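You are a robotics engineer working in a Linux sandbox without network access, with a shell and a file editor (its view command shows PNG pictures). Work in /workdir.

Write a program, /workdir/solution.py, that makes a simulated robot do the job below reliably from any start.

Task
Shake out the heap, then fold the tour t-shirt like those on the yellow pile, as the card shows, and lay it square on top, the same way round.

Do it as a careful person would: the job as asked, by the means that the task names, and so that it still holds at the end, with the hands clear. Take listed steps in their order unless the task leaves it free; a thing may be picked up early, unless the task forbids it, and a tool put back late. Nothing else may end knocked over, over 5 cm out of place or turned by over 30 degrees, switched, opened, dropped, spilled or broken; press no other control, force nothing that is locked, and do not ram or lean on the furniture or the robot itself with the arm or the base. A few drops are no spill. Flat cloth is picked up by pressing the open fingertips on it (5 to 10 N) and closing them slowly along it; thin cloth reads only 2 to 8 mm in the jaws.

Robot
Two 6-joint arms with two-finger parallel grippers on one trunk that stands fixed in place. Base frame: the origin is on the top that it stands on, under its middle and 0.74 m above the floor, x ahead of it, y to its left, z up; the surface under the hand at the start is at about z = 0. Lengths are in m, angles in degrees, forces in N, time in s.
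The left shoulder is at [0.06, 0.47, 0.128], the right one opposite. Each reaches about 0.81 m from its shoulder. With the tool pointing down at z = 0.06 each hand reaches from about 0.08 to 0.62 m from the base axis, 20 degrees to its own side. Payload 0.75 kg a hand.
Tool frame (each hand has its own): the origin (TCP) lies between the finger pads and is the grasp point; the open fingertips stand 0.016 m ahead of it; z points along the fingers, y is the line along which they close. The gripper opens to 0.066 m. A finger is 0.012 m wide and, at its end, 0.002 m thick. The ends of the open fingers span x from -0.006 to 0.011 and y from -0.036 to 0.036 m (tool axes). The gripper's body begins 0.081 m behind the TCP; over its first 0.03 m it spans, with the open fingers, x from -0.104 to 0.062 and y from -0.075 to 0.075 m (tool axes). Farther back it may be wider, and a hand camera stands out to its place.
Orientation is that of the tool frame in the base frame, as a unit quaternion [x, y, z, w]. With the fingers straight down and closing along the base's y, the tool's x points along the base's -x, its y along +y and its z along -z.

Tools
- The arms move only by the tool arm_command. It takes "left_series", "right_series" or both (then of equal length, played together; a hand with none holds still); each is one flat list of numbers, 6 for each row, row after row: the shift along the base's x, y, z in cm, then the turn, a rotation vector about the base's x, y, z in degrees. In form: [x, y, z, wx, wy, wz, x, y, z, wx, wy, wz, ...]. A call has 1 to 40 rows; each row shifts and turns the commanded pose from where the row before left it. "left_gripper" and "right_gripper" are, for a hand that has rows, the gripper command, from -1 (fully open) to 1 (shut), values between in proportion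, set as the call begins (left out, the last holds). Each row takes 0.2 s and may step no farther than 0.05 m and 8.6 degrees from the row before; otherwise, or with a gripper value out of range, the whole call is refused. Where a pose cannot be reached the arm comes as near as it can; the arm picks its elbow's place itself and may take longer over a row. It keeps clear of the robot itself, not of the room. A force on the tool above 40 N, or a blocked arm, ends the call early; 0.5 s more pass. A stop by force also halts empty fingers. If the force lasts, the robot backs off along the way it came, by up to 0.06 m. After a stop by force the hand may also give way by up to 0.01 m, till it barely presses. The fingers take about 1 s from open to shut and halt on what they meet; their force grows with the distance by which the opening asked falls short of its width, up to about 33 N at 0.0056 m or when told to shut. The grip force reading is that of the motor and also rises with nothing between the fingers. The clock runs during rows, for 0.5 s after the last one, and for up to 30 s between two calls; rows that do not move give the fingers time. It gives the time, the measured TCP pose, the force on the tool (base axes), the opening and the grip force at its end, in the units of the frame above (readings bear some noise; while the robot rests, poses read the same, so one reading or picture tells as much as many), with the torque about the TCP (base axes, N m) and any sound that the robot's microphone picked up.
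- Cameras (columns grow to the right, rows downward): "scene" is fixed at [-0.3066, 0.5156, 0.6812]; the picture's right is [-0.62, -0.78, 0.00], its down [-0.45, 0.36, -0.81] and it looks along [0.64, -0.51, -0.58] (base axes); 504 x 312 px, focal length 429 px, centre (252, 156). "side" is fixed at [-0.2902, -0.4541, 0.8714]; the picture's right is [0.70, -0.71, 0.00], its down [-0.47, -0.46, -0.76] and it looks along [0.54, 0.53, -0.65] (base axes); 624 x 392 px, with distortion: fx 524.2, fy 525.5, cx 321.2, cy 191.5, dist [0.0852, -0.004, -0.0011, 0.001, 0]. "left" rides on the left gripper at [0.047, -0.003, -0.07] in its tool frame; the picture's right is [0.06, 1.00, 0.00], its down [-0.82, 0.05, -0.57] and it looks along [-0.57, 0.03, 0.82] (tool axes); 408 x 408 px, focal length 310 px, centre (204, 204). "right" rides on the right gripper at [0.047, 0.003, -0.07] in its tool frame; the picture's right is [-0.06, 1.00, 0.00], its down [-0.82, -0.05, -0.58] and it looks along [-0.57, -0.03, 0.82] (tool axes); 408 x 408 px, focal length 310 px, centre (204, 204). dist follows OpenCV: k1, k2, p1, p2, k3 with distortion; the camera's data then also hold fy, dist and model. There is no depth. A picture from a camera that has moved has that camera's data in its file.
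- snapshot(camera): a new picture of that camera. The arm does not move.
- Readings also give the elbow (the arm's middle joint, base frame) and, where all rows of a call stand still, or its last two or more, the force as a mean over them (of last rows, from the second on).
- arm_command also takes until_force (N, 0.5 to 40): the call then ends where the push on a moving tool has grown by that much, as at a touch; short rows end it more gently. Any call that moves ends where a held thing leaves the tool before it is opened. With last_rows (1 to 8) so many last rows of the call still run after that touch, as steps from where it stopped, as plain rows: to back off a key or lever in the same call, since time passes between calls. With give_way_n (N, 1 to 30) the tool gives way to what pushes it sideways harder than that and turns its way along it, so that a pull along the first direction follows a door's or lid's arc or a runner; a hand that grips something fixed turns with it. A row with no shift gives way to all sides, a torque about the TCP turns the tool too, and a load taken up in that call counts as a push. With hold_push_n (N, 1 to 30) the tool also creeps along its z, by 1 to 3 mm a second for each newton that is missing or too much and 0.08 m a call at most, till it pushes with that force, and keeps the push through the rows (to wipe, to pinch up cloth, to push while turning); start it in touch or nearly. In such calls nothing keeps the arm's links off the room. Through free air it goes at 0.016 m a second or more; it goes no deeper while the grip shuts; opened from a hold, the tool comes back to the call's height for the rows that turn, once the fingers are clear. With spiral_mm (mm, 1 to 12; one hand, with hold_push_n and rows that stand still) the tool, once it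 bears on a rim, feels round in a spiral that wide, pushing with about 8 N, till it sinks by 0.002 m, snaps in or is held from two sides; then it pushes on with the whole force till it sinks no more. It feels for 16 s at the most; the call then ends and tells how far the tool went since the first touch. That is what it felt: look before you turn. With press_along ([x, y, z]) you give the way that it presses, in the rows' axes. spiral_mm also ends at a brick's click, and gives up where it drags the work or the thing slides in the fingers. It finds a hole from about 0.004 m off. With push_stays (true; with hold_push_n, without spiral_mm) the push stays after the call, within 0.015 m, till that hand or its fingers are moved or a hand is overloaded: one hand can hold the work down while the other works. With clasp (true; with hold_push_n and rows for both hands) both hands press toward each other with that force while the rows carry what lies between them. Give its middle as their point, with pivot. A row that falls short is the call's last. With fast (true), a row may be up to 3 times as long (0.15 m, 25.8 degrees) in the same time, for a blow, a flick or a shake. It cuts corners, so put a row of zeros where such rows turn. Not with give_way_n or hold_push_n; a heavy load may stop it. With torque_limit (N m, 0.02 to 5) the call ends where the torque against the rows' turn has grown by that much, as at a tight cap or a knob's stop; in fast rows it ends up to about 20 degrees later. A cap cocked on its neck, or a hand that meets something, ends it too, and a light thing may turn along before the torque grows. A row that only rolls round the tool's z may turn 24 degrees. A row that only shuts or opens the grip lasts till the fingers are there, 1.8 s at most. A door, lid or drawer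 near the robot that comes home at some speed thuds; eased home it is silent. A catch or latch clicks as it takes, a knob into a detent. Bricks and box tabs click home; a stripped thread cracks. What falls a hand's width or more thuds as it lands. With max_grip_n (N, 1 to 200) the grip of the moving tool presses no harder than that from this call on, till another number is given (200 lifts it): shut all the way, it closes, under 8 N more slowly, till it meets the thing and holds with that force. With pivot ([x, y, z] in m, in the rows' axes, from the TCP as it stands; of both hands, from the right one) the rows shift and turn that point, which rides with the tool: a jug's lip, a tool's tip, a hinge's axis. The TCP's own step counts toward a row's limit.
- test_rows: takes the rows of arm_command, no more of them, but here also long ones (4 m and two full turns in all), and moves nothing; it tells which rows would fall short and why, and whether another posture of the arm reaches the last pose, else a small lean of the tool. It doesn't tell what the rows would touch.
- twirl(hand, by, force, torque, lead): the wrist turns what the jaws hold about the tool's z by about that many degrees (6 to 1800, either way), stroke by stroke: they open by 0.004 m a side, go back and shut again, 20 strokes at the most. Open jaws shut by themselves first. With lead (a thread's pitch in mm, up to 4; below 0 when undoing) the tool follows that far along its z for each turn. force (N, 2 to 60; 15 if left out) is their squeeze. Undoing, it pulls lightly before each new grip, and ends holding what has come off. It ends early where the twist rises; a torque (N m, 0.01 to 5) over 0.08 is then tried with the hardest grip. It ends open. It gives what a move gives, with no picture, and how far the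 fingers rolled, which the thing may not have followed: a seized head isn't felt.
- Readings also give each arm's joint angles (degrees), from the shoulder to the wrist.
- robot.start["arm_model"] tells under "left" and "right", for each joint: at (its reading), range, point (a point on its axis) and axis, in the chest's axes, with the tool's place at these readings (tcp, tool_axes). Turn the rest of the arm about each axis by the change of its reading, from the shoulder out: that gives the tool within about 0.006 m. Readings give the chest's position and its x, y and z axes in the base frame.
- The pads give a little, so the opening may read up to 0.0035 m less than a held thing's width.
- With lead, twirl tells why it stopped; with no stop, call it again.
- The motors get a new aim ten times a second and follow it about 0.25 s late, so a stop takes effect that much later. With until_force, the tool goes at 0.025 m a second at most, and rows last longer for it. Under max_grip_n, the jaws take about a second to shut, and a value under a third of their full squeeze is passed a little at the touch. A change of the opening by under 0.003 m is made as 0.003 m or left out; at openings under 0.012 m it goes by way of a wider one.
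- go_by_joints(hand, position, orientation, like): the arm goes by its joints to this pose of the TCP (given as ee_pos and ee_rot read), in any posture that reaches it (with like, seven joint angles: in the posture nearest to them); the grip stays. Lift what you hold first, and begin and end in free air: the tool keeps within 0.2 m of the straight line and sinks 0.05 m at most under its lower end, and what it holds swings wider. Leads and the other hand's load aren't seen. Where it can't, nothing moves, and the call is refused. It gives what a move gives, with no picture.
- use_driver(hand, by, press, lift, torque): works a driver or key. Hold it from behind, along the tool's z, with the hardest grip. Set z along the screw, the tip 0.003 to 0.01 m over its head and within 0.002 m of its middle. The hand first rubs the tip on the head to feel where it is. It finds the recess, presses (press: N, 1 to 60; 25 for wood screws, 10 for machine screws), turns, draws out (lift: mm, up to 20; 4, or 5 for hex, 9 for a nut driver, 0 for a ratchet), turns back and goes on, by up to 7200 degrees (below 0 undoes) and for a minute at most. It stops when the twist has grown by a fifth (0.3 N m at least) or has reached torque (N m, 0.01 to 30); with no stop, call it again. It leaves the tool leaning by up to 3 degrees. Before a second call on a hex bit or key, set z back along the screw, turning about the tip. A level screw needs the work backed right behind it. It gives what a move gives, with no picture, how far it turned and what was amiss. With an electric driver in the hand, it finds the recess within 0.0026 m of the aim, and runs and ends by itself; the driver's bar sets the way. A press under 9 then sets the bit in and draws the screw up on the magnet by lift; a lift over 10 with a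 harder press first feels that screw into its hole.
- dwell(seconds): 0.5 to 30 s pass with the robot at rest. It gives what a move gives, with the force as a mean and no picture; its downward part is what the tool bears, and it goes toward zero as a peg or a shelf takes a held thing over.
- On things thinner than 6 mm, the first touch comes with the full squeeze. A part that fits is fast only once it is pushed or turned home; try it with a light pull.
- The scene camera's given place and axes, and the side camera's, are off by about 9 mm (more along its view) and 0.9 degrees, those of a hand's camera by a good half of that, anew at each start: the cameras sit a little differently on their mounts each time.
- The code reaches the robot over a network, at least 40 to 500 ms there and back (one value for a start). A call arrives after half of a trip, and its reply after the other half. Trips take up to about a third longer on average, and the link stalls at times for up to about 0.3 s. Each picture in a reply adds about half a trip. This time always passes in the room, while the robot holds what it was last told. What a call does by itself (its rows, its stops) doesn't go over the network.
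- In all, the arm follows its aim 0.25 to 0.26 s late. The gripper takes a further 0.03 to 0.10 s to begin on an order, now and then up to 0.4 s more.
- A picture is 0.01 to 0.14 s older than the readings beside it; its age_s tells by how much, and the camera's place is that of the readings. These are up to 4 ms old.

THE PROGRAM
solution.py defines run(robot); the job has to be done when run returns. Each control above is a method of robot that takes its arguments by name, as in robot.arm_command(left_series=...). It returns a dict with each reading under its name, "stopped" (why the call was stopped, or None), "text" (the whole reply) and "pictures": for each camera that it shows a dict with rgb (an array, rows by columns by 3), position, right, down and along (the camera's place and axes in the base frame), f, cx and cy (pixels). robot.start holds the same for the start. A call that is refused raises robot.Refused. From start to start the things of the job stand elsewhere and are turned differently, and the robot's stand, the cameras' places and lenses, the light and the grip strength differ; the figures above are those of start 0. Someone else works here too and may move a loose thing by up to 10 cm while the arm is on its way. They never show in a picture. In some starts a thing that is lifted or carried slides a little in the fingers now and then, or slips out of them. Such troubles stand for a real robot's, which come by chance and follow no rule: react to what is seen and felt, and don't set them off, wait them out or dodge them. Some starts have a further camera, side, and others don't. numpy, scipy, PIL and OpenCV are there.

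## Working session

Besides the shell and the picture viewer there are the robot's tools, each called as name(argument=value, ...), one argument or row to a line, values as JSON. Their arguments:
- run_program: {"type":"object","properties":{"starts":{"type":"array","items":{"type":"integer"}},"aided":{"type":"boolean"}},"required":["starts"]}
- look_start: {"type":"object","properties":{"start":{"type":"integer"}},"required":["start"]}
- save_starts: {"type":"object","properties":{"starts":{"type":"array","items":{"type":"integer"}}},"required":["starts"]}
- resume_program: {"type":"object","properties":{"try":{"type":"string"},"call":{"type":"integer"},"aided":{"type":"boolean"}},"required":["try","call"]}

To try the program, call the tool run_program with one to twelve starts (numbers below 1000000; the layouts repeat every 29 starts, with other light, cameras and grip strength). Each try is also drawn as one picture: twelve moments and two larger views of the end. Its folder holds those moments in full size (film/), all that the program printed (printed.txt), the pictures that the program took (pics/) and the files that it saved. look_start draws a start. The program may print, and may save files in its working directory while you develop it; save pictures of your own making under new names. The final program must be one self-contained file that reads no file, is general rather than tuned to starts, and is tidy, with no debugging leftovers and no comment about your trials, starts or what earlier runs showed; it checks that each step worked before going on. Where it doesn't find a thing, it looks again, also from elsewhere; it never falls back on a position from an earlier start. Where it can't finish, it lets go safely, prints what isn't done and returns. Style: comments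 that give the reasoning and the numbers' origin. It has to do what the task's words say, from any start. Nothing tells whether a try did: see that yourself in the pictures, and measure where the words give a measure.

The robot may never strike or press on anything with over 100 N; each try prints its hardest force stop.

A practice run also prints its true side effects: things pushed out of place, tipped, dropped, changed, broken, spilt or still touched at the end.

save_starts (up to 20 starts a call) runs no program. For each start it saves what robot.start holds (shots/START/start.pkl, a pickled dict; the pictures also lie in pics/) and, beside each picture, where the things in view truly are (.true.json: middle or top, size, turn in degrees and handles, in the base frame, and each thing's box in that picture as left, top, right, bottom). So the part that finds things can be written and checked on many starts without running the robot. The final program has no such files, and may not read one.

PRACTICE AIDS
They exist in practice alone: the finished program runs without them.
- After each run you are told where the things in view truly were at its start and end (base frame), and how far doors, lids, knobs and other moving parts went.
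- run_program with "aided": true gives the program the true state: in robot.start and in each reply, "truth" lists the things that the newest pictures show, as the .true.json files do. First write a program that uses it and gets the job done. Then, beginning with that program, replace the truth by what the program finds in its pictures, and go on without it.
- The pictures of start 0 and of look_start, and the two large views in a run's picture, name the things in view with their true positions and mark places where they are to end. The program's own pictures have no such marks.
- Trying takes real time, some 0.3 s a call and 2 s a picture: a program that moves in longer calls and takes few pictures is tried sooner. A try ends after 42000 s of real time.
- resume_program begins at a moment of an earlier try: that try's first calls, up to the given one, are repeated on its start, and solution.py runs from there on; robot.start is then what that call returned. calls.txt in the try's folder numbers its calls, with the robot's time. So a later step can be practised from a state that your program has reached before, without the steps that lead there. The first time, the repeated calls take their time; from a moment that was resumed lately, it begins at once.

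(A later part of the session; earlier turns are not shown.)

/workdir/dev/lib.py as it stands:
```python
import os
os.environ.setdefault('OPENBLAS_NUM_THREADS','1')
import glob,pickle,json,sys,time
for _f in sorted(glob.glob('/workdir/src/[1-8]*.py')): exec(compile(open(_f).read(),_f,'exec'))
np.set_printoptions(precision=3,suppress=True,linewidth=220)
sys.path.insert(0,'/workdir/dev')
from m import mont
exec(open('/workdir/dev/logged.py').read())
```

```bash
cd /workdir/dev; python3 rl.py 024 | cut -c1-1500; cat r66.py r5.py
```

```text
== 87 wall 251 min sim 584: cal(1561,0.27) L[ 0.17] m0.17 26:P[l9.0] 223 41:P[l3.2] 511 54:P[r2.1] ENDS L[keep 0.60] B61/-150 L[ 0.61] 76:P[l2.1] 483 88:P[r3.0] ENDS L[keep 0.53] B105/-47 L[ 0.54] 112:P[l3.0] 470 124:P[r3.7] ENDS L[keep 0.52] B27/-41 L[ 0.52] 153:P[l3.0] 499 166:P[r2.1] ENDS L[keep 0.51] A174/-45 184:P[l2.3] L[ 0.74] m0.62 side 207:P[l2.5 r0.0] L[ 0.75] m0.71 side 220:P[l2.5 r0.0] L[ 0.75] m0.74 233:P[l0.0] L[ 0.75] 248:P[l6.7] 227 263:P[l3.2] 463 278:P[l3.9] 472 292:P[l2.3] 518 305:P[r1.6] ENDS L[keep 0.45] B144/-28 L[ 0.45] 328:P[l2.3] 501 341:P[r3.0] ENDS L[keep 0.58] B45/-160 L[ 0.58] 364:P[l2.8] 485 376:P[r2.3] ENDS L[keep 0.51] B112/-53 L[ 0.51] 399:P[l2.3] 504 411:P[r2.8] ENDS L[keep 0.58] B59/-146 L[ 0.58] 434:P[l3.5] 499 447:P[r3.0] ENDS L[keep 0.58] A168/-37 466:P[l1.8] L[ 0.81] m0.72 side 488:P[l2.3 r2.3] L[ 0.85] m0.85 side 511:P[l2.5 r2.1] L[ 0.86] m0.84r2.7 side 534:P[l2.3 r3.0] L[ 0.87] m0.90r1.9 side 557:P[l2.5 r2.8] L[ 0.87] m0.86r1.9 side 580:P[l2.5 r2.5] END wall
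== 88 wall 251 min sim 683: cal(1586,0.32) L[ 0.17] m0.18 23:P[l8.8] 262 38:P[l2.2] 501 50:P[r2.4] ENDS L[keep 0.60] A170/-47 73:P[l2.0] L[ 0.89] m0.77r1.7 side 95:P[l2.4 r2.2] L[ 0.88] m0.96r1.8 side 116:P[l2.4 r1.6] L[ 0.87] m0.94r2.0 side 138:P[l2.6 r1.8] L[ 0.86] m0.90r2.1 side 160:P[l2.8 r1.6] L[ 0.86] m0.95r2.2 side 182:P[l2.2 r1.6] L[ 0.85] m0.89r2.2 side 204:P[l2.4 r1.8] L[ 0.85] m0.86r2.3 side 226:P[l2.8 r1.6] L[ 0.85] m0.87r2.3 side 247:P[l2.4 r1.6] L[ 0.83] m0.82 sleeve 269:P[l2.8] 488 281:P[r2.2] ENDS L[keep 0.64] A210/-58 300:P[l2.8] L[ 0.87] m0.66^r2.6 side 322:P[l2.2 r2.4] L[ 0.83] m0.67r2.7 side 344:P[l2.2 r1.6] L[ 0.88] m0.98r1.8 side 366:P[l2.4 r1.8] L[ 0.93] m1.03r1.8 side 388:P[l2.4 r1.6] L[ 0.93] m1.12r1.2 side 410:P[l2.0 r1.6] L[ 0.91] m1.11r1.5 side 432:P[l2.2 r1.8] L[ 0.90] m1.01r1.6 side 453:P[l1.8 r1.8] L[ 0.87] m0.93r2.1 side 475:P[l1.8 r1.8] L[ 0.84] m0.77r2.4 sleeve 497:P[l2.2] 537 510:P[r2.4] ENDS L[keep 0.67] A204/-59 528:P[l2.8] L[ 0.93] m0.94^r1.4 side 550:P[l1.6 r3.2] L[ 0.94] m1.12r2.1 side 573:P[l2.4 r1.6] L[ 0.90] m1.03r2.0 side 595:P[l2.8 r1.8] L[ 0.91] m1.03r1.9 side 622:P[l2.0 r1.6] L[ 0.89] m1.03r1.9 side 644:P[l2.2 r0.8] T(the cloth has slipped out) pile1 L[ 0.18] m0.18 tip 676:P[l5.2] END wall
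== 93 wall 107 min sim 245: cal(1586,0.29) L[ 0.17] m0.17 24:P[l10.1] 248 39:P[l2.5] 526 52:P[r2.8] ENDS L[keep 0.59] A221/-73 71:P[l2.5] L[ 0.92] m0.88^ side 94:P[l2.5 r2.2] L[ 0.91] m1.00r1.4 side 117:P[l2.5 r2.5] L[ 0.91] m0.96r2.4 side 140:P[l2.5 r2.2] L[ 0.97] m1.18r0.8 m1.18r0.8 162:P[l2.5 r2.2] L[side- 0.75] m0.75 m0.75 178:P[l2.5 r2.2] L[side1 0.49] O470[168, 188, 217] 199:P[l2.5 r2.5] c[-26, -10] L[hem 0.28] O250[198, 208, 218] pile1 223:P[l5.6 r7.8] off[0, 8] th38 out[3, 2, 15, -5] L[laid 0.24] top50 DONE
== 94 wall 180 min sim 476: cal(1715,0.34) L[ 0.17] m0.17 26:P[l4.0] 236 41:P[l2.2] 492 53:P[r2.0] ENDS L[keep 0.63] A186/-49 72:P[l1.8] L[ 0.88] m0.89r1.8 side 95:P[l2.2 r2.5] L[ 0.93] m0.96r1.2 side 117:P[l2.5 r2.2] L[ 0.91] m0.95r1.4 side 140:P[l2.5 r2.2] L[ 0.91] m0.97r1.3 side 166:P[l2.2 r2.5] L[ 0.93] m1.29^r2.4 side 189:P[l2.5 r2.5] L[ 0.95] m1.10^r1.9 side 211:P[l2.2 r2.2] L[ 0.97] m1.08^r1.8 side 234:P[l3.5 r2.0] L[ 0.90] m1.04r2.2 side 257:P[l1.8 r3.0] L[ 0.92] m1.10^r2.1 sleeve 279:P[l2.5] 510 292:P[r2.7] ENDS L[keep 0.56] A199/-63 311:P[l2.5] L[ 0.84] m0.75^ side 333:P[l3.0 r2.5] L[ 0.81] m0.69^ side 355:P[l2.2 r2.2] L[ 0.92] m1.10r1.3 side 378:P[l2.2 r2.2] L[ 0.96] m1.08r0.6 m1.08r0.6 400:P[l2.5 r2.5] L[side- 0.74] m0.80 m0.80 415:P[l2.0 r2.2] L[side1 0.51] O470[178, 197, 218] 430:P[l4.0 r3.2] c[0, 0] L[hem 0.30] O258[200, 210, 214] pile1 460:P[l8.0 r9.0] off[10, 21] th30 out[1, -7, 17, -2] L[laid 0.24] top76 DONE
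== 97 wall 214 min sim 468: cal(1589,0.29) L[ 0.17] m0.20 28:P[l10.8] 262 43:P[l2.7] 495 56:P[r2.7] ENDS L[keep 0.60] A200/-49 85:P[l6.2] L[ 0.81] m0.67 side 109:P[l2.7 r1.1] L[ 0.86] m0.81 side 132:P[l3.0 r2.4] L[ 0.95] m1.06r0.7 m1.06r0.7 156:P[l2.4 r3.0] L[side- 0.72] m0.75 m0.75 172:P[l3.0 r2.2] L[side1 0.49] O478[172, 188, 208] 190:P[l4.1 r1.9] c[-17, -3] L[hem 0.28] O254[198, 208, 206] pile1 216:P[l8.9 r8.4] off[23, 29] th30 out[0, 1, 26, 9] L[laid 0.25] top45 T(the shirt does not lie square on the pil) pile0 back 247:P[l7.0] 342 269:P[l6.2] 477 284:P[l2.4] 496 297:P[r2.7] ENDS L[keep 0.61] B241/-216 L[ 0.61] 322:P[l1.9] 525 335:P[r3.8] ENDS L[keep 0.59] A212/-63 355:P[l3.0] L[ 0.95] m1.03r0.8 m1.03r0.8 379:P[l2.4 r2.7] L[side- 0.74] m0.58 m0.58 395:P[l3.0 r1.6] L[side1 0.52] O475[187, 194, 213] 417:P[l5.9 r1.9] c[-17, 20] L[hem 0.28] O257[208, 208, 212] pile1 445:P[l7.3 r8.6] off[12, 21] th46 out[-5, 1, 16, 2] L[laid 0.22] top75 DONE
== 99 wall 135 min sim 280: cal(1578,0.30) L[ 0.17] m0.18 26:P[l9.2] 240 40:P[l2.3] 512 53:P[r2.3] ENDS L[keep 0.55] B67/-130 L[ 0.55] 77:P[l2.2] 468 90:P[r2.2] ENDS L[keep 0.70] B15/-235 L[ 0.70] 112:P[l2.3] 468 125:P[r2.2] ENDS L[keep 0.70] B257/-260 L[ 0.70] 150:P[l1.7] 525 162:P[r2.2] ENDS L[keep 0.56] A202/-63 180:P[l2.4] L[ 0.96] m1.13r0.5 m1.13r0.5 204:P[l2.4 r2.3] L[side- 0.75] m0.73 m0.73 218:P[l2.8 r2.8] L[side1 0.53] O475[193, 203, 216] 234:P[l1.9 r3.1] c[-7, 7] L[hem 0.30] O252[208, 209, 215] pile1 258:P[l8.0 r9.2] off[-3, 14] th34 out[6, 2, -4, 0] L[laid 0.26] top48 DONE
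== 100 wall 207 min sim 482: cal(1247,0.26) L[ 0.17] m0.18 25:P[l9.9] 231 39:P[l1.9] 483 54:P[l3.2] 499 66:P[r2.2] ENDS L[keep 0.51] B142/-23 L[ 0.52] 90:P[l2.5] 501 102:P[r0.0] L[ 0.35] m0.29 114:P[l10.6] 211 129:P[l2.1] 490 141:P[r1.9] ENDS L[keep 0.50] B63/-23 L[ 0.50] 163:P[l1.8] 490 175:P[r2.2] ENDS L[keep 0.58] B53/-134 L[ 0.58] 198:P[l3.0] 460 213:P[l2.4] 504 225:P[r1.9] ENDS L[keep 0.54] B61/-91 L[ 0.54] 248:P[l2.9] 470 260:P[r4.3] ENDS L[keep 0.55] A147/-47 279:P[l3.0] L[ 0.78] m0.58 side 300:P[l2.9 r1.8] L[ 0.85] m0.75 side 321:P[l2.9 r2.5] L[ 0.87] m0.81r1.9 side 344:P[l2.7 r2.1] L[ 0.91] m1.03r1.1 side 366:P[l2.7 r3.7] L[ 0.92] m1.02r1.3 side 388:P[l2.5 r2.4] L[ 0.95] m1.21r0.5 m1.21r0.5 411:P[l2.5 r2.4] L[side- 0.75] m0.78 m0.78 425:P[l2.7 r2.5] L[side1 0.52] O471[198, 201, 218] 444:P[l5.8 r2.9] c[9, -2] L[hem 0.28] O249[210, 211, 216] pile1 466:P[l7.9 r7.0] off[5, 11] th37 out[-2, -1, 11, -1] L[laid 0.25] top58 DONE
== 101 wall 250 min sim 708: cal(1523,0.45) L[ 0.17] m0.18 23:P[l8.7] 211 42:P[l2.7] 507 54:P[r2.3] ENDS L[keep 0.52] B39/-125 L[ 0.52] 78:P[l2.3] 491 95:P[r4.2] ENDS L[keep 0.56] A160/-59 114:P[l2.3] L[ 0.89] m0.88r1.7 side 136:P[l2.7 r1.9] L[ 0.80] m0.77 side 158:P[l3.0 r1.9] L[ 0.93] m1.06r1.2 side 180:P[l3.0 r1.5] L[ 0.92] m1.04r2.0 side 202:P[l3.4 r1.9] L[ 0.91] m1.07r1.8 side 223:P[l2.7 r2.3] L[ 0.91] m1.08r1.7 side 244:P[l3.0 r1.9] L[ 0.87] m1.04 side 265:P[l3.0 r1.9] L[ 0.87] m1.00r2.0 side 287:P[l3.0 r2.7] L[ 0.87] m0.96r2.0 sleeve 310:P[l2.3] 484 322:P[r2.3] ENDS L[keep 0.57] A156/-55 341:P[l2.3] L[ 0.84] m0.68 side 363:P[l3.0 r2.3] L[ 0.86] m0.70 side 386:P[l2.7 r2.7] L[ 0.87] m0.73r2.9 side 409:P[l2.7 r3.0] L[ 0.86] m0.73 side 431:P[l2.7 r3.0] L[ 0.86] m0.72 side 453:P[l2.7 r2.7] L[ 0.85] m0.70 side 475:P[l2.7 r3.0] L[ 0.85] m0.68 side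 497:P[l2.7 r2.7] L[ 0.84] m0.70 side 520:P[l2.7 r3.0] L[ 0.84] m0.66 sleeve 542:P[l1.9] 491 554:P[r2.3] ENDS L[keep 0.57] B231/-201 L[ 0.57] 578:P[l2.3] 501 590:P[r2.7] ENDS L[keep 0.65] A188/-57 609:P[l2.3] L[ 0.83] m0.83^ side 630:P[l2.7 r2.3] L[ 0.92] m1.04r1.3 side 653:P[l2.3 r2.3] L[ 0.97] m1.19r0.5 m1.19r0.5 676:P[l0.0 r2.3] L[ 0.96] m1.19r0.5 688:P[l1.5 r2.3] L[side- 0.76] m0.79 m0.79 703:P[l2.3 r1.5] END wall
== 103 wall 250 min sim 706: cal(1671,0.28) L[ 0.17] m0.20 30:P[l8.3] 256 46:P[l2.9] 509 59:P[r1.8] ENDS L[keep 0.53] A162/-69 79:P[l1.8] L[ 0.83] m0.60r2.5 side 104:P[l2.6 r2.6] L[ 0.84] m0.66r2.8 side 128:P[l2.3 r3.1] L[ 0.87] m0.87r2.0 side 152:P[l2.6 r2.6] L[ 0.88] m1.02r1.7 side 181:P[l2.3 r2.6] L[ 0.88] m1.00r1.8 side 205:P[l1.8 r2.6] L[ 0.89] m0.90r1.6 side 229:P[l1.8 r2.6] L[ 0.95] m1.19^r0.7 side 254:P[l3.1 r2.6] L[ 0.97] m1.12r0.6 m1.12r0.6 278:P[l0.0 r2.9] L[ 0.98] m1.09r0.6 292:P[l0.0 r2.9] L[ 0.98] m1.05r0.6 306:P[l0.0 r2.6] T(a pinch came up empty) pile1 L[ 0.99] m1.07r0.7 side 324:P[l2.3 r2.1] L[ 0.98] m1.19r0.7 m1.19r0.6 348:P[l0.0 r2.3] L[ 0.98] m1.14r0.8 362:P[l0.0 r3.1] L[ 0.98] m1.15r0.9 376:P[l0.0 r3.1] T(a pinch came up empty) pile1 L[ 0.98] m1.14r0.8 side 394:P[l1.8 r2.1] L[ 0.96] m1.13r0.5 m1.13r0.5 419:P[l1.3 r2.3] L[side- 0.75] m0.85 m0.85 435:P[l2.1 r2.1] L[side1 0.52] O468[186, 210, 228] 452:P[l2.6 r3.1] c[-6, -14] L[hem 0.31] O252[213, 218, 225] pile1 481:P[l7.3 r8.1] off[-9, 35] th31 out[14, 2, 2, 7] L[laid 0.27] top53 T(the shirt does not lie square on the pil) pile0 back 513:P[l3.9] 358 530:P[l2.9] 493 543:P[r2.3] ENDS L[keep 0.64] B61/-173 L[ 0.64] 568:P[l2.1] 467 581:P[r2.9] ENDS L[keep 0.68] B227/-220 L[ 0.69] 606:P[l1.8] 537 620:P[r2.1] ENDS L[keep 0.63] A184/-57 640:P[l3.1] L[ 0.91] m0.98r1.6 side 665:P[l1.6 r2.3] L[ 0.85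] m0.57 side 690:P[l2.3 r2.9] END wall
== 110 wall 251 min sim 598: cal(1305,0.29) L[ 0.17] m0.19 24:P[l9.1] 221 39:P[l2.6] 536 51:P[r2.4] ENDS L[keep 0.61] B122/-172 L[ 0.61] 73:P[l2.4] 486 85:P[r2.4] ENDS L[keep 0.56] A168/-32 103:P[l2.6] L[ 0.84] m0.50 side 126:P[l2.9 r2.4] L[ 0.77] m0.83^ side 148:P[l2.9 r2.4] L[ 0.82] m0.94 side 170:P[l1.9 r1.7] L[ 0.95] m1.01r0.6 m1.02r0.6 191:P[l2.6 r2.4] L[side- 0.73] m0.70 m0.70 206:P[l2.4 r2.4] L[side1 0.47] O474[158, 184, 204] 221:P[l3.1 r3.1] c[12, -6] L[hem 0.27] O252[194, 198, 206] pile1 246:P[l8.9 r7.0] off[-1, 24] th34 out[0, -1, 8, -3] L[laid 0.24] top44 T(the shirt does not lie square on the pil) pile0 back 269:P[l6.2] 353 289:P[l6.7] 495 301:P[r2.2] ENDS L[keep 0.59] B67/-95 L[ 0.59] 324:P[l3.1] 440 339:P[l3.6] 456 354:P[l3.4] 477 366:P[r2.4] ENDS L[keep 0.64] B289/-243 L[ 0.65] 389:P[l2.6] 501 402:P[r2.4] ENDS L[keep 0.59] A180/-45 424:P[l4.8] L[ 0.83] m0.64 side 447:P[l3.6 r2.4] L[ 0.89] m0.91r2.2 side 469:P[l3.1 r2.4] L[ 0.84] m0.81^ side 491:P[l4.3 r3.4] L[ 0.89] m0.94r1.5 side 514:P[l3.4 r2.6] L[ 0.93] m1.02r1.4 side 536:P[l3.6 r1.9] L[ 0.96] m1.02r1.0 m1.02r1.0 559:P[l2.4 r2.4] L[side- 0.72] m0.63 m0.63 573:P[l3.6 r1.9] L[side1 0.51] O478[189, 194, 207] 589:P[l3.4 r2.6] c[6, -7] END wall
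== 112 wall 207 min sim 465: cal(1401,0.36) L[ 0.17] m0.18 24:P[l9.0] 208 44:P[l6.9] 530 57:P[r2.1] ENDS L[keep 0.65] B50/-172 L[ 0.65] 79:P[l2.3] 471 91:P[r1.6] ENDS L[keep 0.68] B132/-67 L[ 0.68] 113:P[l1.6] 479 125:P[r1.6] ENDS L[keep 0.38] B0/-23 L[ 0.37] 150:P[l2.3] 436 168:P[l2.5] 487 181:P[r2.1] ENDS L[keep 0.70] B91/-162 L[ 0.70] 203:P[l2.5] 476 215:P[r2.3] ENDS L[keep 0.58] A147/-51 234:P[l1.6] L[ 0.87] m0.90^ side 256:P[l2.3 r2.3] L[ 0.89] m0.93^ side 278:P[l2.5 r2.3] L[ 0.95] m1.13^r1.4 side 300:P[l2.8 r2.3] L[ 0.96] m1.24^r0.9 side 322:P[l2.3 r2.3] L[ 0.90] m0.91r1.5 side 344:P[l2.3 r2.3] L[ 0.87] m0.86r1.8 side 366:P[l2.3 r2.3] L[ 0.94] m1.16r0.8 m1.16r0.8 393:P[l3.0 r4.6] L[side- 0.70] m0.80 m0.80 407:P[l2.3 r2.3] L[side1 0.48] O473[171, 185, 207] 422:P[l3.2 r3.2] c[-3, 14] L[hem 0.28] O250[190, 199, 211] pile1 448:P[l8.5 r7.8] off[0, 10] th40 out[4, -1, -7, -2] L[laid 0.24] top44 DONE
== 115 wall 251 min sim 648: cal(1667,0.27) L[ 0.17] m0.20 36:P[l9.6] 222 52:P[l3.0] 519 66:P[r1.9] ENDS L[keep 0.59] B49/-154 L[ 0.59] 93:P[l2.2] 521 106:P[r2.2] ENDS L[keep 0.54] A152/-69 128:P[l1.9] L[ 0.89] m0.98r1.8 side 154:P[l2.2 r2.2] L[ 0.90] m0.90r1.5 side 179:P[l1.9 r2.2] L[ 0.91] m0.89r1.5 side 204:P[l3.0 r2.2] L[ 0.95] m1.01r1.0 m1.01r1.0 233:P[l1.9 r2.2] L[side- 0.72] m0.55 m0.55 251:P[l3.0 r2.6] L[side1 0.45] O466[146, 173, 207] 271:P[l3.3 r2.6] c[-3, -21] L[hem 0.26] O252[123, 201, 203] pile1 303:P[l5.9 r3.7] L[stack 0.24] O247[121, 201, 187] pile1 329:P[l6.3 r6.7] off[1, 9] th56 out[-3, 11, -9, -11] L[laid 0.21] top68 T(the shirt does not lie square on the pil) pile0 back 366:P[l7.0] 360 383:P[l3.0] 497 397:P[r3.3] ENDS L[keep 0.58] B61/-163 L[ 0.58] 424:P[l3.0] 486 438:P[r1.9] ENDS L[keep 0.67] B237/-251 L[ 0.66] 465:P[l3.0] 518 479:P[r2.2] ENDS L[keep 0.63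] A176/-49 501:P[l2.2] L[ 0.73] m0.41 sleeve 525:P[l3.0] 513 540:P[r2.2] ENDS L[keep 0.65] A221/-79 562:P[l1.9] L[ 0.89] m0.84^ side 587:P[l2.6 r4.4] L[ 0.87] m0.74^r2.1 side 613:P[l2.6 r3.3] L[ 0.82] m0.64^ side 638:P[l2.6 r3.3] END wall
# chains of lays: top views
from r5 import *
ims=[]
for r,n,sl in eval(sys.argv[1]):
    S=[s for s in stages(n,r) if s['stage']=='spread' and 'rep' in s][slice(*sl)]
    for s in S:
        im,q=topview(s,box=(.56,.50,-.03,-.12),res=.00125); cv2.putText(im,'%d t%.0f %.2f'%(n,s['t'],s['tr']['lies_open']),(3,18),0,.7,(255,255,255),2); ims.append(im)
print(len(ims)); mont(ims,'/workdir/view/a.jpg',4,470)
# r5.py round "[starts]" : results of side lays (raw top views)
from r3 import *
def topview(s,box=(.62,.53,-.06,-.17),res=.001,z=.004,marks=True):
    x1,y1,x0,y0=box; sh=(int((x1-x0)/res),int((y1-y0)/res)); G=np.stack(np.meshgrid(x1-res*np.arange(sh[0]),y1-res*np.arange(sh[1]),indexing='ij'),-1); tot=np.zeros(sh,np.float32)+1e-9; im=np.zeros(sh+(3,),np.float32)
    for p in s['P']:
        if p.name not in HANDS: continue
        f=lambda a:p.onto(a,np.array([x1,y1,z]),(0,-res,0),(-res,0,0),sh); ex=yellowness(p.rgb)-s['wood'][p.name]
        w=(f(shrink(ex>-.11,3).astype(np.float32))>.99)+1e-4*(f(np.ones(ex.shape,np.float32))>.99); w=w*np.exp(-12*length(G-p.pos[:2])/p.pos[2])*1e6
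        wood=np.median(p.rgb[abs(ex)<.04][:,0]) if (abs(ex)<.04).any() else 150
        im+=w[...,None]*f(p.rgb)*(165/wood); tot+=w
    im=(im/tot[...,None])[...,::-1].clip(0,255).astype(np.uint8).copy(); q=lambda p:(int(round((y1-p[1])/res)),int(round((x1-p[0])/res)))
    if marks and s['tr'] and 'own_corners' in s['tr']:
        for i,c in enumerate(s['tr']['own_corners']+[s['tr']['neck']]): cv2.circle(im,q(c),3,[(0,0,255),(255,0,255),(255,0,0),(255,255,0),(255,255,255)][i],-1)
    if marks:
        for sp in s.get('spots',{}).values(): a,b=tipsof(sp); cv2.line(im,q(a),q(b),(0,160,0),2)
    return im,q
if __name__=='__main__':
    ims=[]
    for n in eval(sys.argv[2]):
        for s in stages(n,sys.argv[1]):
            if s['stage']=='spread' and 'rep' in s and eval(sys.argv[3],{'o':s['tr']['lies_open'],'t':s['t']}):
                im,q=topview(s,res=.0015); cv2.putText(im,'%d t%.0f %.2f'%(n,s['t'],s['tr']['lies_open']),(3,18),0,.7,(255,255,255),2); ims.append(im)
    print(len(ims)); c=int(sys.argv[4]); mont(ims,'/workdir/view/a.jpg',c,min(450,int(2000/c)))
```

```bash
cd /workdir/dev; python3 r66.py "[('024',88,(1,5)),('024',94,(1,5)),('024',101,(2,6)),('024',103,(1,5))]"
```

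```text
16
```

View /workdir/view/a.jpg

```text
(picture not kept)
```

```bash
cd /workdir; cp src_G/72_spread.py src/72_spread.py; cat dev/hz1.py; sed -n 1,200p dev/cloth.py
```

```text
from hz import *
import multiprocessing as mp
def one(kw):
    h=H(layers=2,**kw); o=[]
    for top,uv in((0,(.151,.017)),(1,(.151,.017)),(1,(.143,.02))):
        h.flat(); h.grab([h.ends()[0],h.lie.place(uv)],(0,top)); sp=h.span(); h.hang(sp,tilt=0)
        k=np.argmin(length(h.c.uv*(-1,1)-HEM*(-1,1))+abs(h.c.face)); off=(h.c.x[k]-h.cmd[1])*1e3; h.layG(sp); h.free(); o.append('   %s %s'%(off.round(),txt(h.judge())))
    print(kw,*o,sep='\n',flush=True)
K=[dict(mut=a,mu=b,c=c) for c in(.012,.016,.021) for a,b in((.25,.5),(.3,1.),(.6,1.))]
with mp.Pool(2,maxtasksperchild=1) as p: p.map(one,K,1)
"""Stand-in two-layer shirt (PBD, small steps)."""
import numpy as np, cv2
from scipy.spatial import Delaunay
from jit import *
# half pattern: u across, v from hem
PAT=dict(W=.168,L=.472,pit=.285,low=(.218,.272),tip=(.271,.365),sh=(.165,.437),neck=.063,front=.05,back=.015,print_v=.318)
def inpoly(P,pts):
    c=P.astype(np.float32)*1000
    return np.array([cv2.pointPolygonTest(c,(float(x*1000),float(y*1000)),True) for x,y in pts])/1000
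def make_mesh(p=PAT,s=.018,layers=2):
    def seg(*k,ends=True):
        o=[]
        for a,b in zip(k,k[1:]):
            a,b=np.array(a),np.array(b); n=max(1,round(np.linalg.norm(b-a)/s)); o+=[a+(b-a)*i/n for i in range(n)]
        o.append(np.array(k[-1])); return np.array(o if ends else o[1:-1])
    m=lambda a:a[::-1]*[-1,1]
    side=seg((p['W'],0),(p['W'],p['pit']),p['low']); cuff=seg(p['low'],p['tip'],ends=False); top=seg(p['tip'],p['sh'],(p['neck'],p['L'])); hem=seg((-p['W'],0),(p['W'],0),ends=False)
    uv=[];face=[];idx={};T=[];TF=[]
    for f,dep in ((1,p['front']),(-1,p['back'])) if layers==2 else ((1,p['back']),):
        n=round((2*p['neck']+dep)/s); t=np.pi*np.arange(1,n)/n
        neck=np.c_[p['neck']*np.cos(t),p['L']-dep*np.sin(t)] if f>0 else np.c_[np.linspace(1,-1,n+1)[1:-1]*p['neck'],p['L']-dep*np.sin(t)]
        parts=[(side,0),(cuff,f),(top,0),(neck,f),(m(top),0),(m(cuff),f),(m(side),0),(hem,f)]
        B=np.vstack([a for a,_ in parts]); fb=np.concatenate([[k]*len(a) for a,k in parts])
        g=np.array([((i+.5*(j%2))*s,j*s*.866) for j in range(1,40) for i in range(-20,20)]); g=g[inpoly(B,g)>.55*s]
        P=np.vstack([B,g]); ff=np.r_[fb,[f]*len(g)]
        for it in range(8):
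            tri=Delaunay(P).simplices; tri=tri[inpoly(B,P[tri].mean(1))>1e-4]
            if it<7:
                S=np.zeros_like(P);C=np.zeros(len(P))
                for k in range(3): np.add.at(S,tri[:,k],P[tri].mean(1)); np.add.at(C,tri[:,k],1)
                P[len(B):]=(S/C[:,None])[len(B):]
        a,b=P[tri[:,1]]-P[tri[:,0]],P[tri[:,2]]-P[tri[:,0]]; fl=(a[:,0]*b[:,1]-a[:,1]*b[:,0])*f<0; tri[fl]=tri[fl][:,::-1]
        ids=[]
        for q,k in zip(P,ff):
            key=(round(q[0],5),round(q[1],5),k)
            if key not in idx: idx[key]=len(uv); uv.append(q); face.append(k)
            ids.append(idx[key])
        T.append(np.array(ids)[tri]); TF+=[f]*len(tri)
    return np.array(uv),np.array(face),np.vstack(T),np.array(TF)
class Cloth:
    DT=1/1500; SUB=6
    def __init__(s,pat=PAT,c=.016,mu=.5,mut=.5,drag=1.5,h=.003,res=.015,layers=1):
        s.pat=pat; uv,face,T,TF=make_mesh(pat,res,layers); s.layers=layers; s.uv,s.face,s.T,s.TF=uv,face,T,TF; N=s.N=len(uv); s.h=h
        E={}
        for t,f in zip(T,TF):
            for k in range(3): E.setdefault((min(t[k],t[k-1]),max(t[k],t[k-1])),[]).append((t[k-2],f))
        Q=np.zeros((N,N)); cr=lambda a,b:abs(a[0]*b[1]-a[1]*b[0]); cot=lambda a,b:a@b/cr(a,b)
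        for (a,b),o in E.items():
            if len(o)==2 and o[0][1]==o[1][1]:
                cc,d=o[0][0],o[1][0]; e0,e1,e2,e3,e4=uv[b]-uv[a],uv[cc]-uv[a],uv[d]-uv[a],uv[cc]-uv[b],uv[d]-uv[b]
                c1,c2,c3,c4=cot(e0,e1),cot(e0,e2),cot(-e0,e3),cot(-e0,e4); K=np.array([c3+c4,c1+c2,-c1-c3,-c2-c4]); ix=[a,b,cc,d]
                Q[np.ix_(ix,ix)]+=np.outer(K,K)/((cr(e0,e1)+cr(e0,e2))/2)
        s.area=sum(cr(uv[t[1]]-uv[t[0]],uv[t[2]]-uv[t[0]])/2 for t in T); Q/=s.area/N
        qi,qj=np.nonzero(abs(Q)>1e-6); QP=arr(np.searchsorted(qi,np.arange(N+1))); QJ=arr(qj*3); QV=arr(Q[qi,qj])
        ed=np.array(list(E)); col=np.zeros(len(ed),int); used=[set() for _ in range(N)]
        for k,(a,b) in enumerate(ed):
            col[k]=min(set(range(30))-used[a]-used[b]); used[a].add(col[k]); used[b].add(col[k])
        ed=s.ed=ed[np.argsort(col,kind='stable')]; NE=len(ed); EA,EB=arr(ed[:,0]*3),arr(ed[:,1]*3); s.el=np.linalg.norm(uv[ed[:,0]]-uv[ed[:,1]],axis=1); EL=arr(s.el)
        X,P,V,A,NR,N0=[Arr((N,3)) for _ in range(6)]; TS=arr(np.repeat(TF*1.,3)); s.X,s.V=X,V; UV=arr(np.c_[uv,face*1.]); TT=arr(T*3); NT=len(T)
        MC=30000; CI=Arr((MC,4),'i'); CF=Arr((MC,10)); NC=s.NC=Arr(6,'i'); EP=Arr(300000,'i'); EM=Arr((NE,3)); EN=Arr(NE,'i'); H=Arr(1<<15,'i'); NX=Arr(N*3,'i'); ST=Arr(N*3,'i')
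        PI=s.PI=Arr((200,4),'i'); PF=s.PF=Arr((200,12)); OB=s.OB=Arr((24,8)); BOX=s.BOX=Arr(8); PR=s.PR=arr(np.array([9.81*c**3,mu,mut,drag,.03,0.]))
        GH=s.GH=Arr((N,3)); OI=Arr(N*6,'i'); OF=Arr((N*6,8)); dt=s.DT; TB=dt*s.SUB; cell=.02
        cl=lambda x:toint((x+2.)*(1/cell))
        def pairs():
            ce=lambda x:toint((x+2.)*(1/(res+.006))); n=ivar(0)
            with For(0,1<<15) as i: H[i]=-1
            with For(0,NE) as e:
                ia,ib=EA[e],EB[e]; x=(X.v(ia)+X.v(ib))*.5; EM.sv(e*3,x); c0=[ce(x[k]) for k in range(3)]
                with For(c0[0]-1,c0[0]+2) as i:
                  with For(c0[1]-1,c0[1]+2) as j:
                    kxy=(i&31)*1024+(j&31)*32
                    with For(c0[2]-1,c0[2]+2) as z:
                      nx=ivar(H[kxy+(z&31)])
                      with For(0,999) as it:
                        with If(nx<0): it.set(999)
                        skip(nx<0); p=ivar(nx); nx.set(EN[p]); r=EM.v(p*3)-x; skip(r.dot(r)>(res+.003)**2); ic,id_=EA[p],EB[p]
                        skip((ia==ic)|(ia==id_)|(ib==ic)|(ib==id_)|(n>149990)); EP[n*2]=e; EP[n*2,1]=p; n.set(n+1)
                k=(c0[0]&31)*1024+(c0[1]&31)*32+(c0[2]&31); EN[e]=H[k]; H[k]=e
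            NC[4]=n
        def broad():
            with For(0,1<<15) as i: H[i]=-1
            with For(0,N*3,3) as i:
                x=X.v(i); k=(cl(x[0])&31)*1024+(cl(x[1])&31)*32+(cl(x[2])&31); NX[i]=H[k]; H[k]=i; NR.sv(i,Vec(0,0,0))
            n=ivar(0)
            with For(0,NT*3,3) as t:
                ia,ib,ic=TT[t],TT[t,1],TT[t,2]; a,b,c_=X.v(ia),X.v(ib),X.v(ic); e1,e2=b-a,c_-a; nn=e1.cross(e2); i2=1/(nn.dot(nn)+1e-16); nu=nn*sqrt(i2)
                for j in(ia,ib,ic): NR.sv(j,NR.v(j)+nu)
                g1=e2.cross(nn)*i2; g2=nn.cross(e1)*i2; vt=(V.v(ia)+V.v(ib)+V.v(ic))*(1/3); mg=h+.002+fmin(sqrt(vt.dot(vt))*TB,.005)
                lo=[cl(fmin(fmin(a[k],b[k]),c_[k])-mg) for k in range(3)]; hi=[cl(fmax(fmax(a[k],b[k]),c_[k])+mg)+1 for k in range(3)]
                skip((hi[0]-lo[0]>6)|(hi[1]-lo[1]>6)|(hi[2]-lo[2]>6))
                with For(lo[0],hi[0]) as x:
                  with For(lo[1],hi[1]) as y:
                    kxy=(x&31)*1024+(y&31)*32
                    with For(lo[2],hi[2]) as z:
                      nx=ivar(H[kxy+(z&31)])
                      with For(0,999) as it:
                        with If(nx<0): it.set(999)
                        skip(nx<0); p=ivar(nx); nx.set(NX[p]); r=X.v(p)-a; u=r.dot(g1); v=r.dot(g2); w=1-u-v; d=r.dot(nu)
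                        skip(fmin(fmin(fmin(u,v),w)+.12,mg-fabs(d))<0); skip((p==ia)|(p==ib)|(p==ic)|(n>=MC))
                        u=fmax(u,0);v=fmax(v,0);w=fmax(w,0); k=1/(u+v+w); u=u*k;v=v*k;w=w*k
                        q=r-e1*u-e2*v; ql=sqrt(q.dot(q))+1e-9; skip(ql>mg)
                        q=q*(1/ql); o=n*4; CI[o]=p;CI[o,1]=ia;CI[o,2]=ib;CI[o,3]=ic; o=n*10; CF.sv(o,q); CF[o,3]=1.; CF.sv(o,Vec(-w,-u,-v),4); CF[o,7]=1/(1+u*u+v*v+w*w)
                        CF[o,8]=h; n.set(n+1)
            with For(0,NC[4]*2,2) as e:
                e1,e2=EP[e],EP[e,1]; ia,ib,ic,id_=EA[e1],EB[e1],EA[e2],EB[e2]; a,c_=X.v(ia),X.v(ic); d1,d2,r=X.v(ib)-a,X.v(id_)-c_,a-c_
                aa,bb,ee,cc,ff=d1.dot(d1),d1.dot(d2),d2.dot(d2),d1.dot(r),d2.dot(r); den=1/(aa*ee-bb*bb+1e-12); u=(bb*ff-cc*ee)*den; v=(aa*ff-bb*cc)*den
                skip(fmin(fmin(u,1-u),fmin(v,1-v))<-.05); q=r+d1*u-d2*v; ql=sqrt(q.dot(q))+1e-9; skip((ql>h+.003)|(n>=MC))
                o=n*4; CI[o]=ia;CI[o,1]=ib;CI[o,2]=ic;CI[o,3]=id_; o=n*10; CF.sv(o,q*(1/ql)); CF[o,3]=1-u; CF.sv(o,Vec(u,v-1,-v),4); CF[o,7]=1/(2-2*u*(1-u)-2*v*(1-v)); CF[o,8]=h*.8; n.set(n+1)
            NC[0]=n; m=ivar(0)
            with For(0,N*3,3) as i:
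                x=X.v(i); v=V.v(i); nr=NR.v(i); nr=nr*(1/sqrt(nr.dot(nr)+1e-6)); N0.sv(i,nr); vn=v.dot(nr); A.sv(i,nr*(vn*(fabs(vn)+.1)*PR[3]*-1.)+Vec(0,0,-9.81)-v*.3)
                def add(nv,dist,mu_):
                    with If((dist<.012)&(m<N*6)):
                        OI[m]=i; o=m*8; OF.sv(o,nv); OF[o,3]=x.dot(nv)-fmax(dist,-.001); OF[o,4]=mu_; m.set(m+1)
                add(Vec(0,0,1),x[2]-h/2,PR[2])
                with For(0,NC[2]*8,8) as o:
                    r=x-OB.v(o); ax=OB.v(o,3); r=r-ax*clamp(r.dot(ax)*OB[o,7],0,1); d=sqrt(r.dot(r))+1e-9; add(r*(1/d),d-OB[o,6],.3)
                rx_,ry_=x[0]-BOX[0],x[1]-BOX[1]; lu,lv=rx_*BOX[2]+ry_*BOX[3],ry_*BOX[2]-rx_*BOX[3]
                du,dv,dz=lu-clamp(lu,-BOX[4],BOX[4]),lv-clamp(lv,-BOX[5],BOX[5]),fmax(x[2]-BOX[6],1e-5); d=sqrt(du*du+dv*dv+dz*dz)
                add(Vec(du*BOX[2]-dv*BOX[3],du*BOX[3]+dv*BOX[2],dz)*(1/d),d-.012-h/2,PR[1])
            NC[3]=m
        AB=Arr((N,3))
        def bend():
            with For(0,N) as i:
                f=Vec(0,0,0).var()
                with For(QP[i],QP[i,1]) as k: f.set(f+X.v(QJ[k])*QV[k])
                j=i*3; AB.sv(j,A.v(j)-f*PR[0])
        def sub():
            with For(0,N*3) as i:
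                x=X[i]; P[i]=x; X[i]=x+(V[i]+AB[i]*dt)*dt
            with For(0,NE) as e:
                a,b=EA[e],EB[e]; xa,xb=X.v(a),X.v(b); d=xb-xa; k=1-EL[e]/sqrt(d.dot(d)+1e-12); d=d*(fmax(k,k*.15)*.5); X.sv(a,xa+d); X.sv(b,xb-d)
            with For(0,NC[1]) as e:
                o=e*4; ix=[PI[o,k] for k in range(3)]; o=e*12; w=PF.v(o); tg=PF.v(o,3)+PF.v(o,6); PF.sv(o,tg,3)
                d=(tg-X.v(ix[0])*w[0]-X.v(ix[1])*w[1]-X.v(ix[2])*w[2]); d=d*(fmin(1,.003/sqrt(d.dot(d)+1e-12))/w.dot(w))
                for k in range(3): X.sv(ix[k],X.v(ix[k])+d*w[k])
            with For(0,NC[0]) as e:
                o=e*4; ix=[CI[o,k] for k in range(4)]; o=e*10; nv=CF.v(o); w=[CF[o,3+k] for k in range(4)]; xs=[X.v(j) for j in ix]
                r=xs[0]*w[0]+xs[1]*w[1]+xs[2]*w[2]+xs[3]*w[3]; pen=CF[o,8]-r.dot(nv); skip(pen<0)
                dv=r-(P.v(ix[0])*w[0]+P.v(ix[1])*w[1]+P.v(ix[2])*w[2]+P.v(ix[3])*w[3]); dn=dv.dot(nv); dv=dv-nv*dn
                pen=fmin(pen,fmax(-dn,0)+pen*pen*(.15/h)); d=(nv*pen-dv*fmin(1,PR[1]*pen/sqrt(dv.dot(dv)+1e-18)))*CF[o,7]
                for k in range(4): X.sv(ix[k],xs[k]+d*w[k])
            with For(0,NC[3]) as e:
                i=OI[e]; o=e*8; x=X.v(i); nv=OF.v(o); pen=OF[o,3]-x.dot(nv); skip(pen<0)
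                dv=x-P.v(i); dn=dv.dot(nv); dv=dv-nv*dn; pen=fmin(pen,fmax(-dn,0)+1e-4); X.sv(i,x+nv*pen-dv*fmin(1,OF[o,4]*pen/sqrt(dv.dot(dv)+1e-18)))
            with For(0,N*3) as i: V[i]=clamp((X[i]-P[i])*(1/dt),-3,3)
        def damp():
            with For(0,NE) as e:
                a,b=EA[e],EB[e]; va,vb=V.v(a),V.v(b); d=(vb-va)*PR[4]; V.sv(a,va+d); V.sv(b,vb-d)
        kp=kernel(pairs); s.nb=0; kb,k1,k2,k3=kernel(broad),kernel(bend),kernel(sub),kernel(damp)
        def block():
            if s.nb%3==0: kp()
            kb(); s.nb+=1
            for _ in range(s.SUB//2): k1();k2();k2()
            k3()
        s.block=block; BOX.np[:]=[9,9,1,0,.1,.1,.03,0]
        near=lambda q:int(np.argmin(np.linalg.norm(uv-q,axis=1)+abs(face)))
        s.corners=[near((-pat['W'],0)),near((pat['W'],0)),near(pat['tip']),near((-pat['tip'][0],pat['tip'][1]))]; s.neckv=[near((k*pat['neck'],pat['L'])) for k in(-1,1)]
        s.flat()
    @property
    def x(s): return s.X.np
    def flat(s,hem=(.28,-.03),phi=90,up=1):
        a=np.array([np.cos(np.radians(phi)),np.sin(np.radians(phi))]); r=np.array([a[1],-a[0]])*up
        s.x[:,:2]=hem+s.uv[:,:1]*r+s.uv[:,1:]*a; s.x[:,2]=s.h*(1.1+.55*s.face*up); s.V.np[:]=0
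    def pins(s,tri,w,now,to,n):
        k=len(tri); s.NC.np[1]=k
        if k: s.PI.np[:k,:3]=s.T[tri]*3; s.PF.np[:k,:3]=w; s.PF.np[:k,3:6]=now; s.PF.np[:k,6:9]=(to-now)/(n*s.SUB)
    def run(s,n):
        for _ in range(n): s.block()
    def cast(s,a,b):
        """triangles that the segment a-b crosses: index, weights, share of the way"""
        t=s.x[s.T].astype(float); d=b-a; e1,e2=t[:,1]-t[:,0],t[:,2]-t[:,0]; p=np.cross(d,e2); det=(e1*p).sum(1)+1e-18; r=a-t[:,0]
        u=(r*p).sum(1)/det; q=np.cross(r,e1); v=q@d/det; k=(e2*q).sum(1)/det; ok=np.nonzero((u>=0)&(v>=0)&(u+v<=1)&(k>=0)&(k<=1))[0]
        return ok,np.c_[1-u-v,u,v][ok],k[ok]
    def crossings(s):
        from scipy.spatial import cKDTree
        x=s.x.astype(float); L=cKDTree(x[s.ed].mean(1)).sparse_distance_matrix(cKDTree(x[s.T].mean(1)),.02,output_type='ndarray'); e,T=s.ed[L['i']],s.T[L['j']]
        ok=~(e[:,:,None]==T[:,None]).any((1,2)); e,t=x[e[ok]],x[T[ok]]; d=e[:,1]-e[:,0]; e1,e2=t[:,1]-t[:,0],t[:,2]-t[:,0]; p=np.cross(d,e2); det=(e1*p).sum(1)+1e-18; r=e[:,0]-t[:,0]
        u=(r*p).sum(1)/det; q=np.cross(r,e1); v=(q*d).sum(1)/det; k=(e2*q).sum(1)/det
        hit=(u>0)&(v>0)&(u+v<1)&(k>0)&(k<1); s.hit=np.r_[s.ed[L['i']][ok][hit].ravel(),T[ok][hit].ravel()]; return int(hit.sum())
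def make_raster(W,H,MV=12000,MT=16000):
    VX=Arr((MV,3)); TR=Arr((MT,3),'i'); NN=Arr(4,'i'); Z=Arr(W*H); ID=Arr(W*H,'i'); BU=Arr(W*H); BV=Arr(W*H); SZ=Arr(2)
    @kernel
    def k():
        with For(0,NN[0]) as t:
            o=t*3; a,b,c=VX.v(TR[o]),VX.v(TR[o,1]),VX.v(TR[o,2]); skip(fmin(fmin(a[2],b[2]),c[2])<=0)
            e1,e2=b-a,c-a; det=e1[0]*e2[1]-e1[1]*e2[0]; skip(fabs(det)<1e-6); det=1/det
            lo=[toint(clamp(fmin(fmin(a[j],b[j]),c[j])+.999,0,SZ[j])) for j in(0,1)]; hi=[toint(clamp(fmax(fmax(a[j],b[j]),c[j])+1,0,SZ[j])) for j in(0,1)]
            with For(lo[1],hi[1]) as y:
                ry=tofloat(y)-a[1]; row=y*NN[1]
                with For(lo[0],hi[0]) as x:
                    rx=tofloat(x)-a[0]; u=(rx*e2[1]-ry*e2[0])*det; v=(ry*e1[0]-rx*e1[1])*det; skip(fmin(fmin(u,v),1-u-v)<-1e-5)
                    z=a[2]+e1[2]*u+e2[2]*v; p=row+x; skip(z<Z[p]); Z[p]=z; ID[p]=t; BU[p]=u*b[2]/z; BV[p]=v*c[2]/z
    def raster(px,iz,T,w,h):
        VX.np[:len(px),:2]=px; VX.np[:len(px),2]=iz; TR.np[:len(T)]=T*3; NN.np[:2]=len(T),w; SZ.np[:]=w,h; Z.np[:w*h]=0; ID.np[:w*h]=-1; k()
        return [a.np[:w*h].reshape(h,w).copy() for a in(ID,BU,BV,Z)]
    return raster
raster=make_raster(1300,900)
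def normals(x,T):
    n=np.cross(x[T[:,1]]-x[T[:,0]],x[T[:,2]]-x[T[:,0]]); return n/(np.linalg.norm(n,axis=1,keepdims=True)+1e-12)
```

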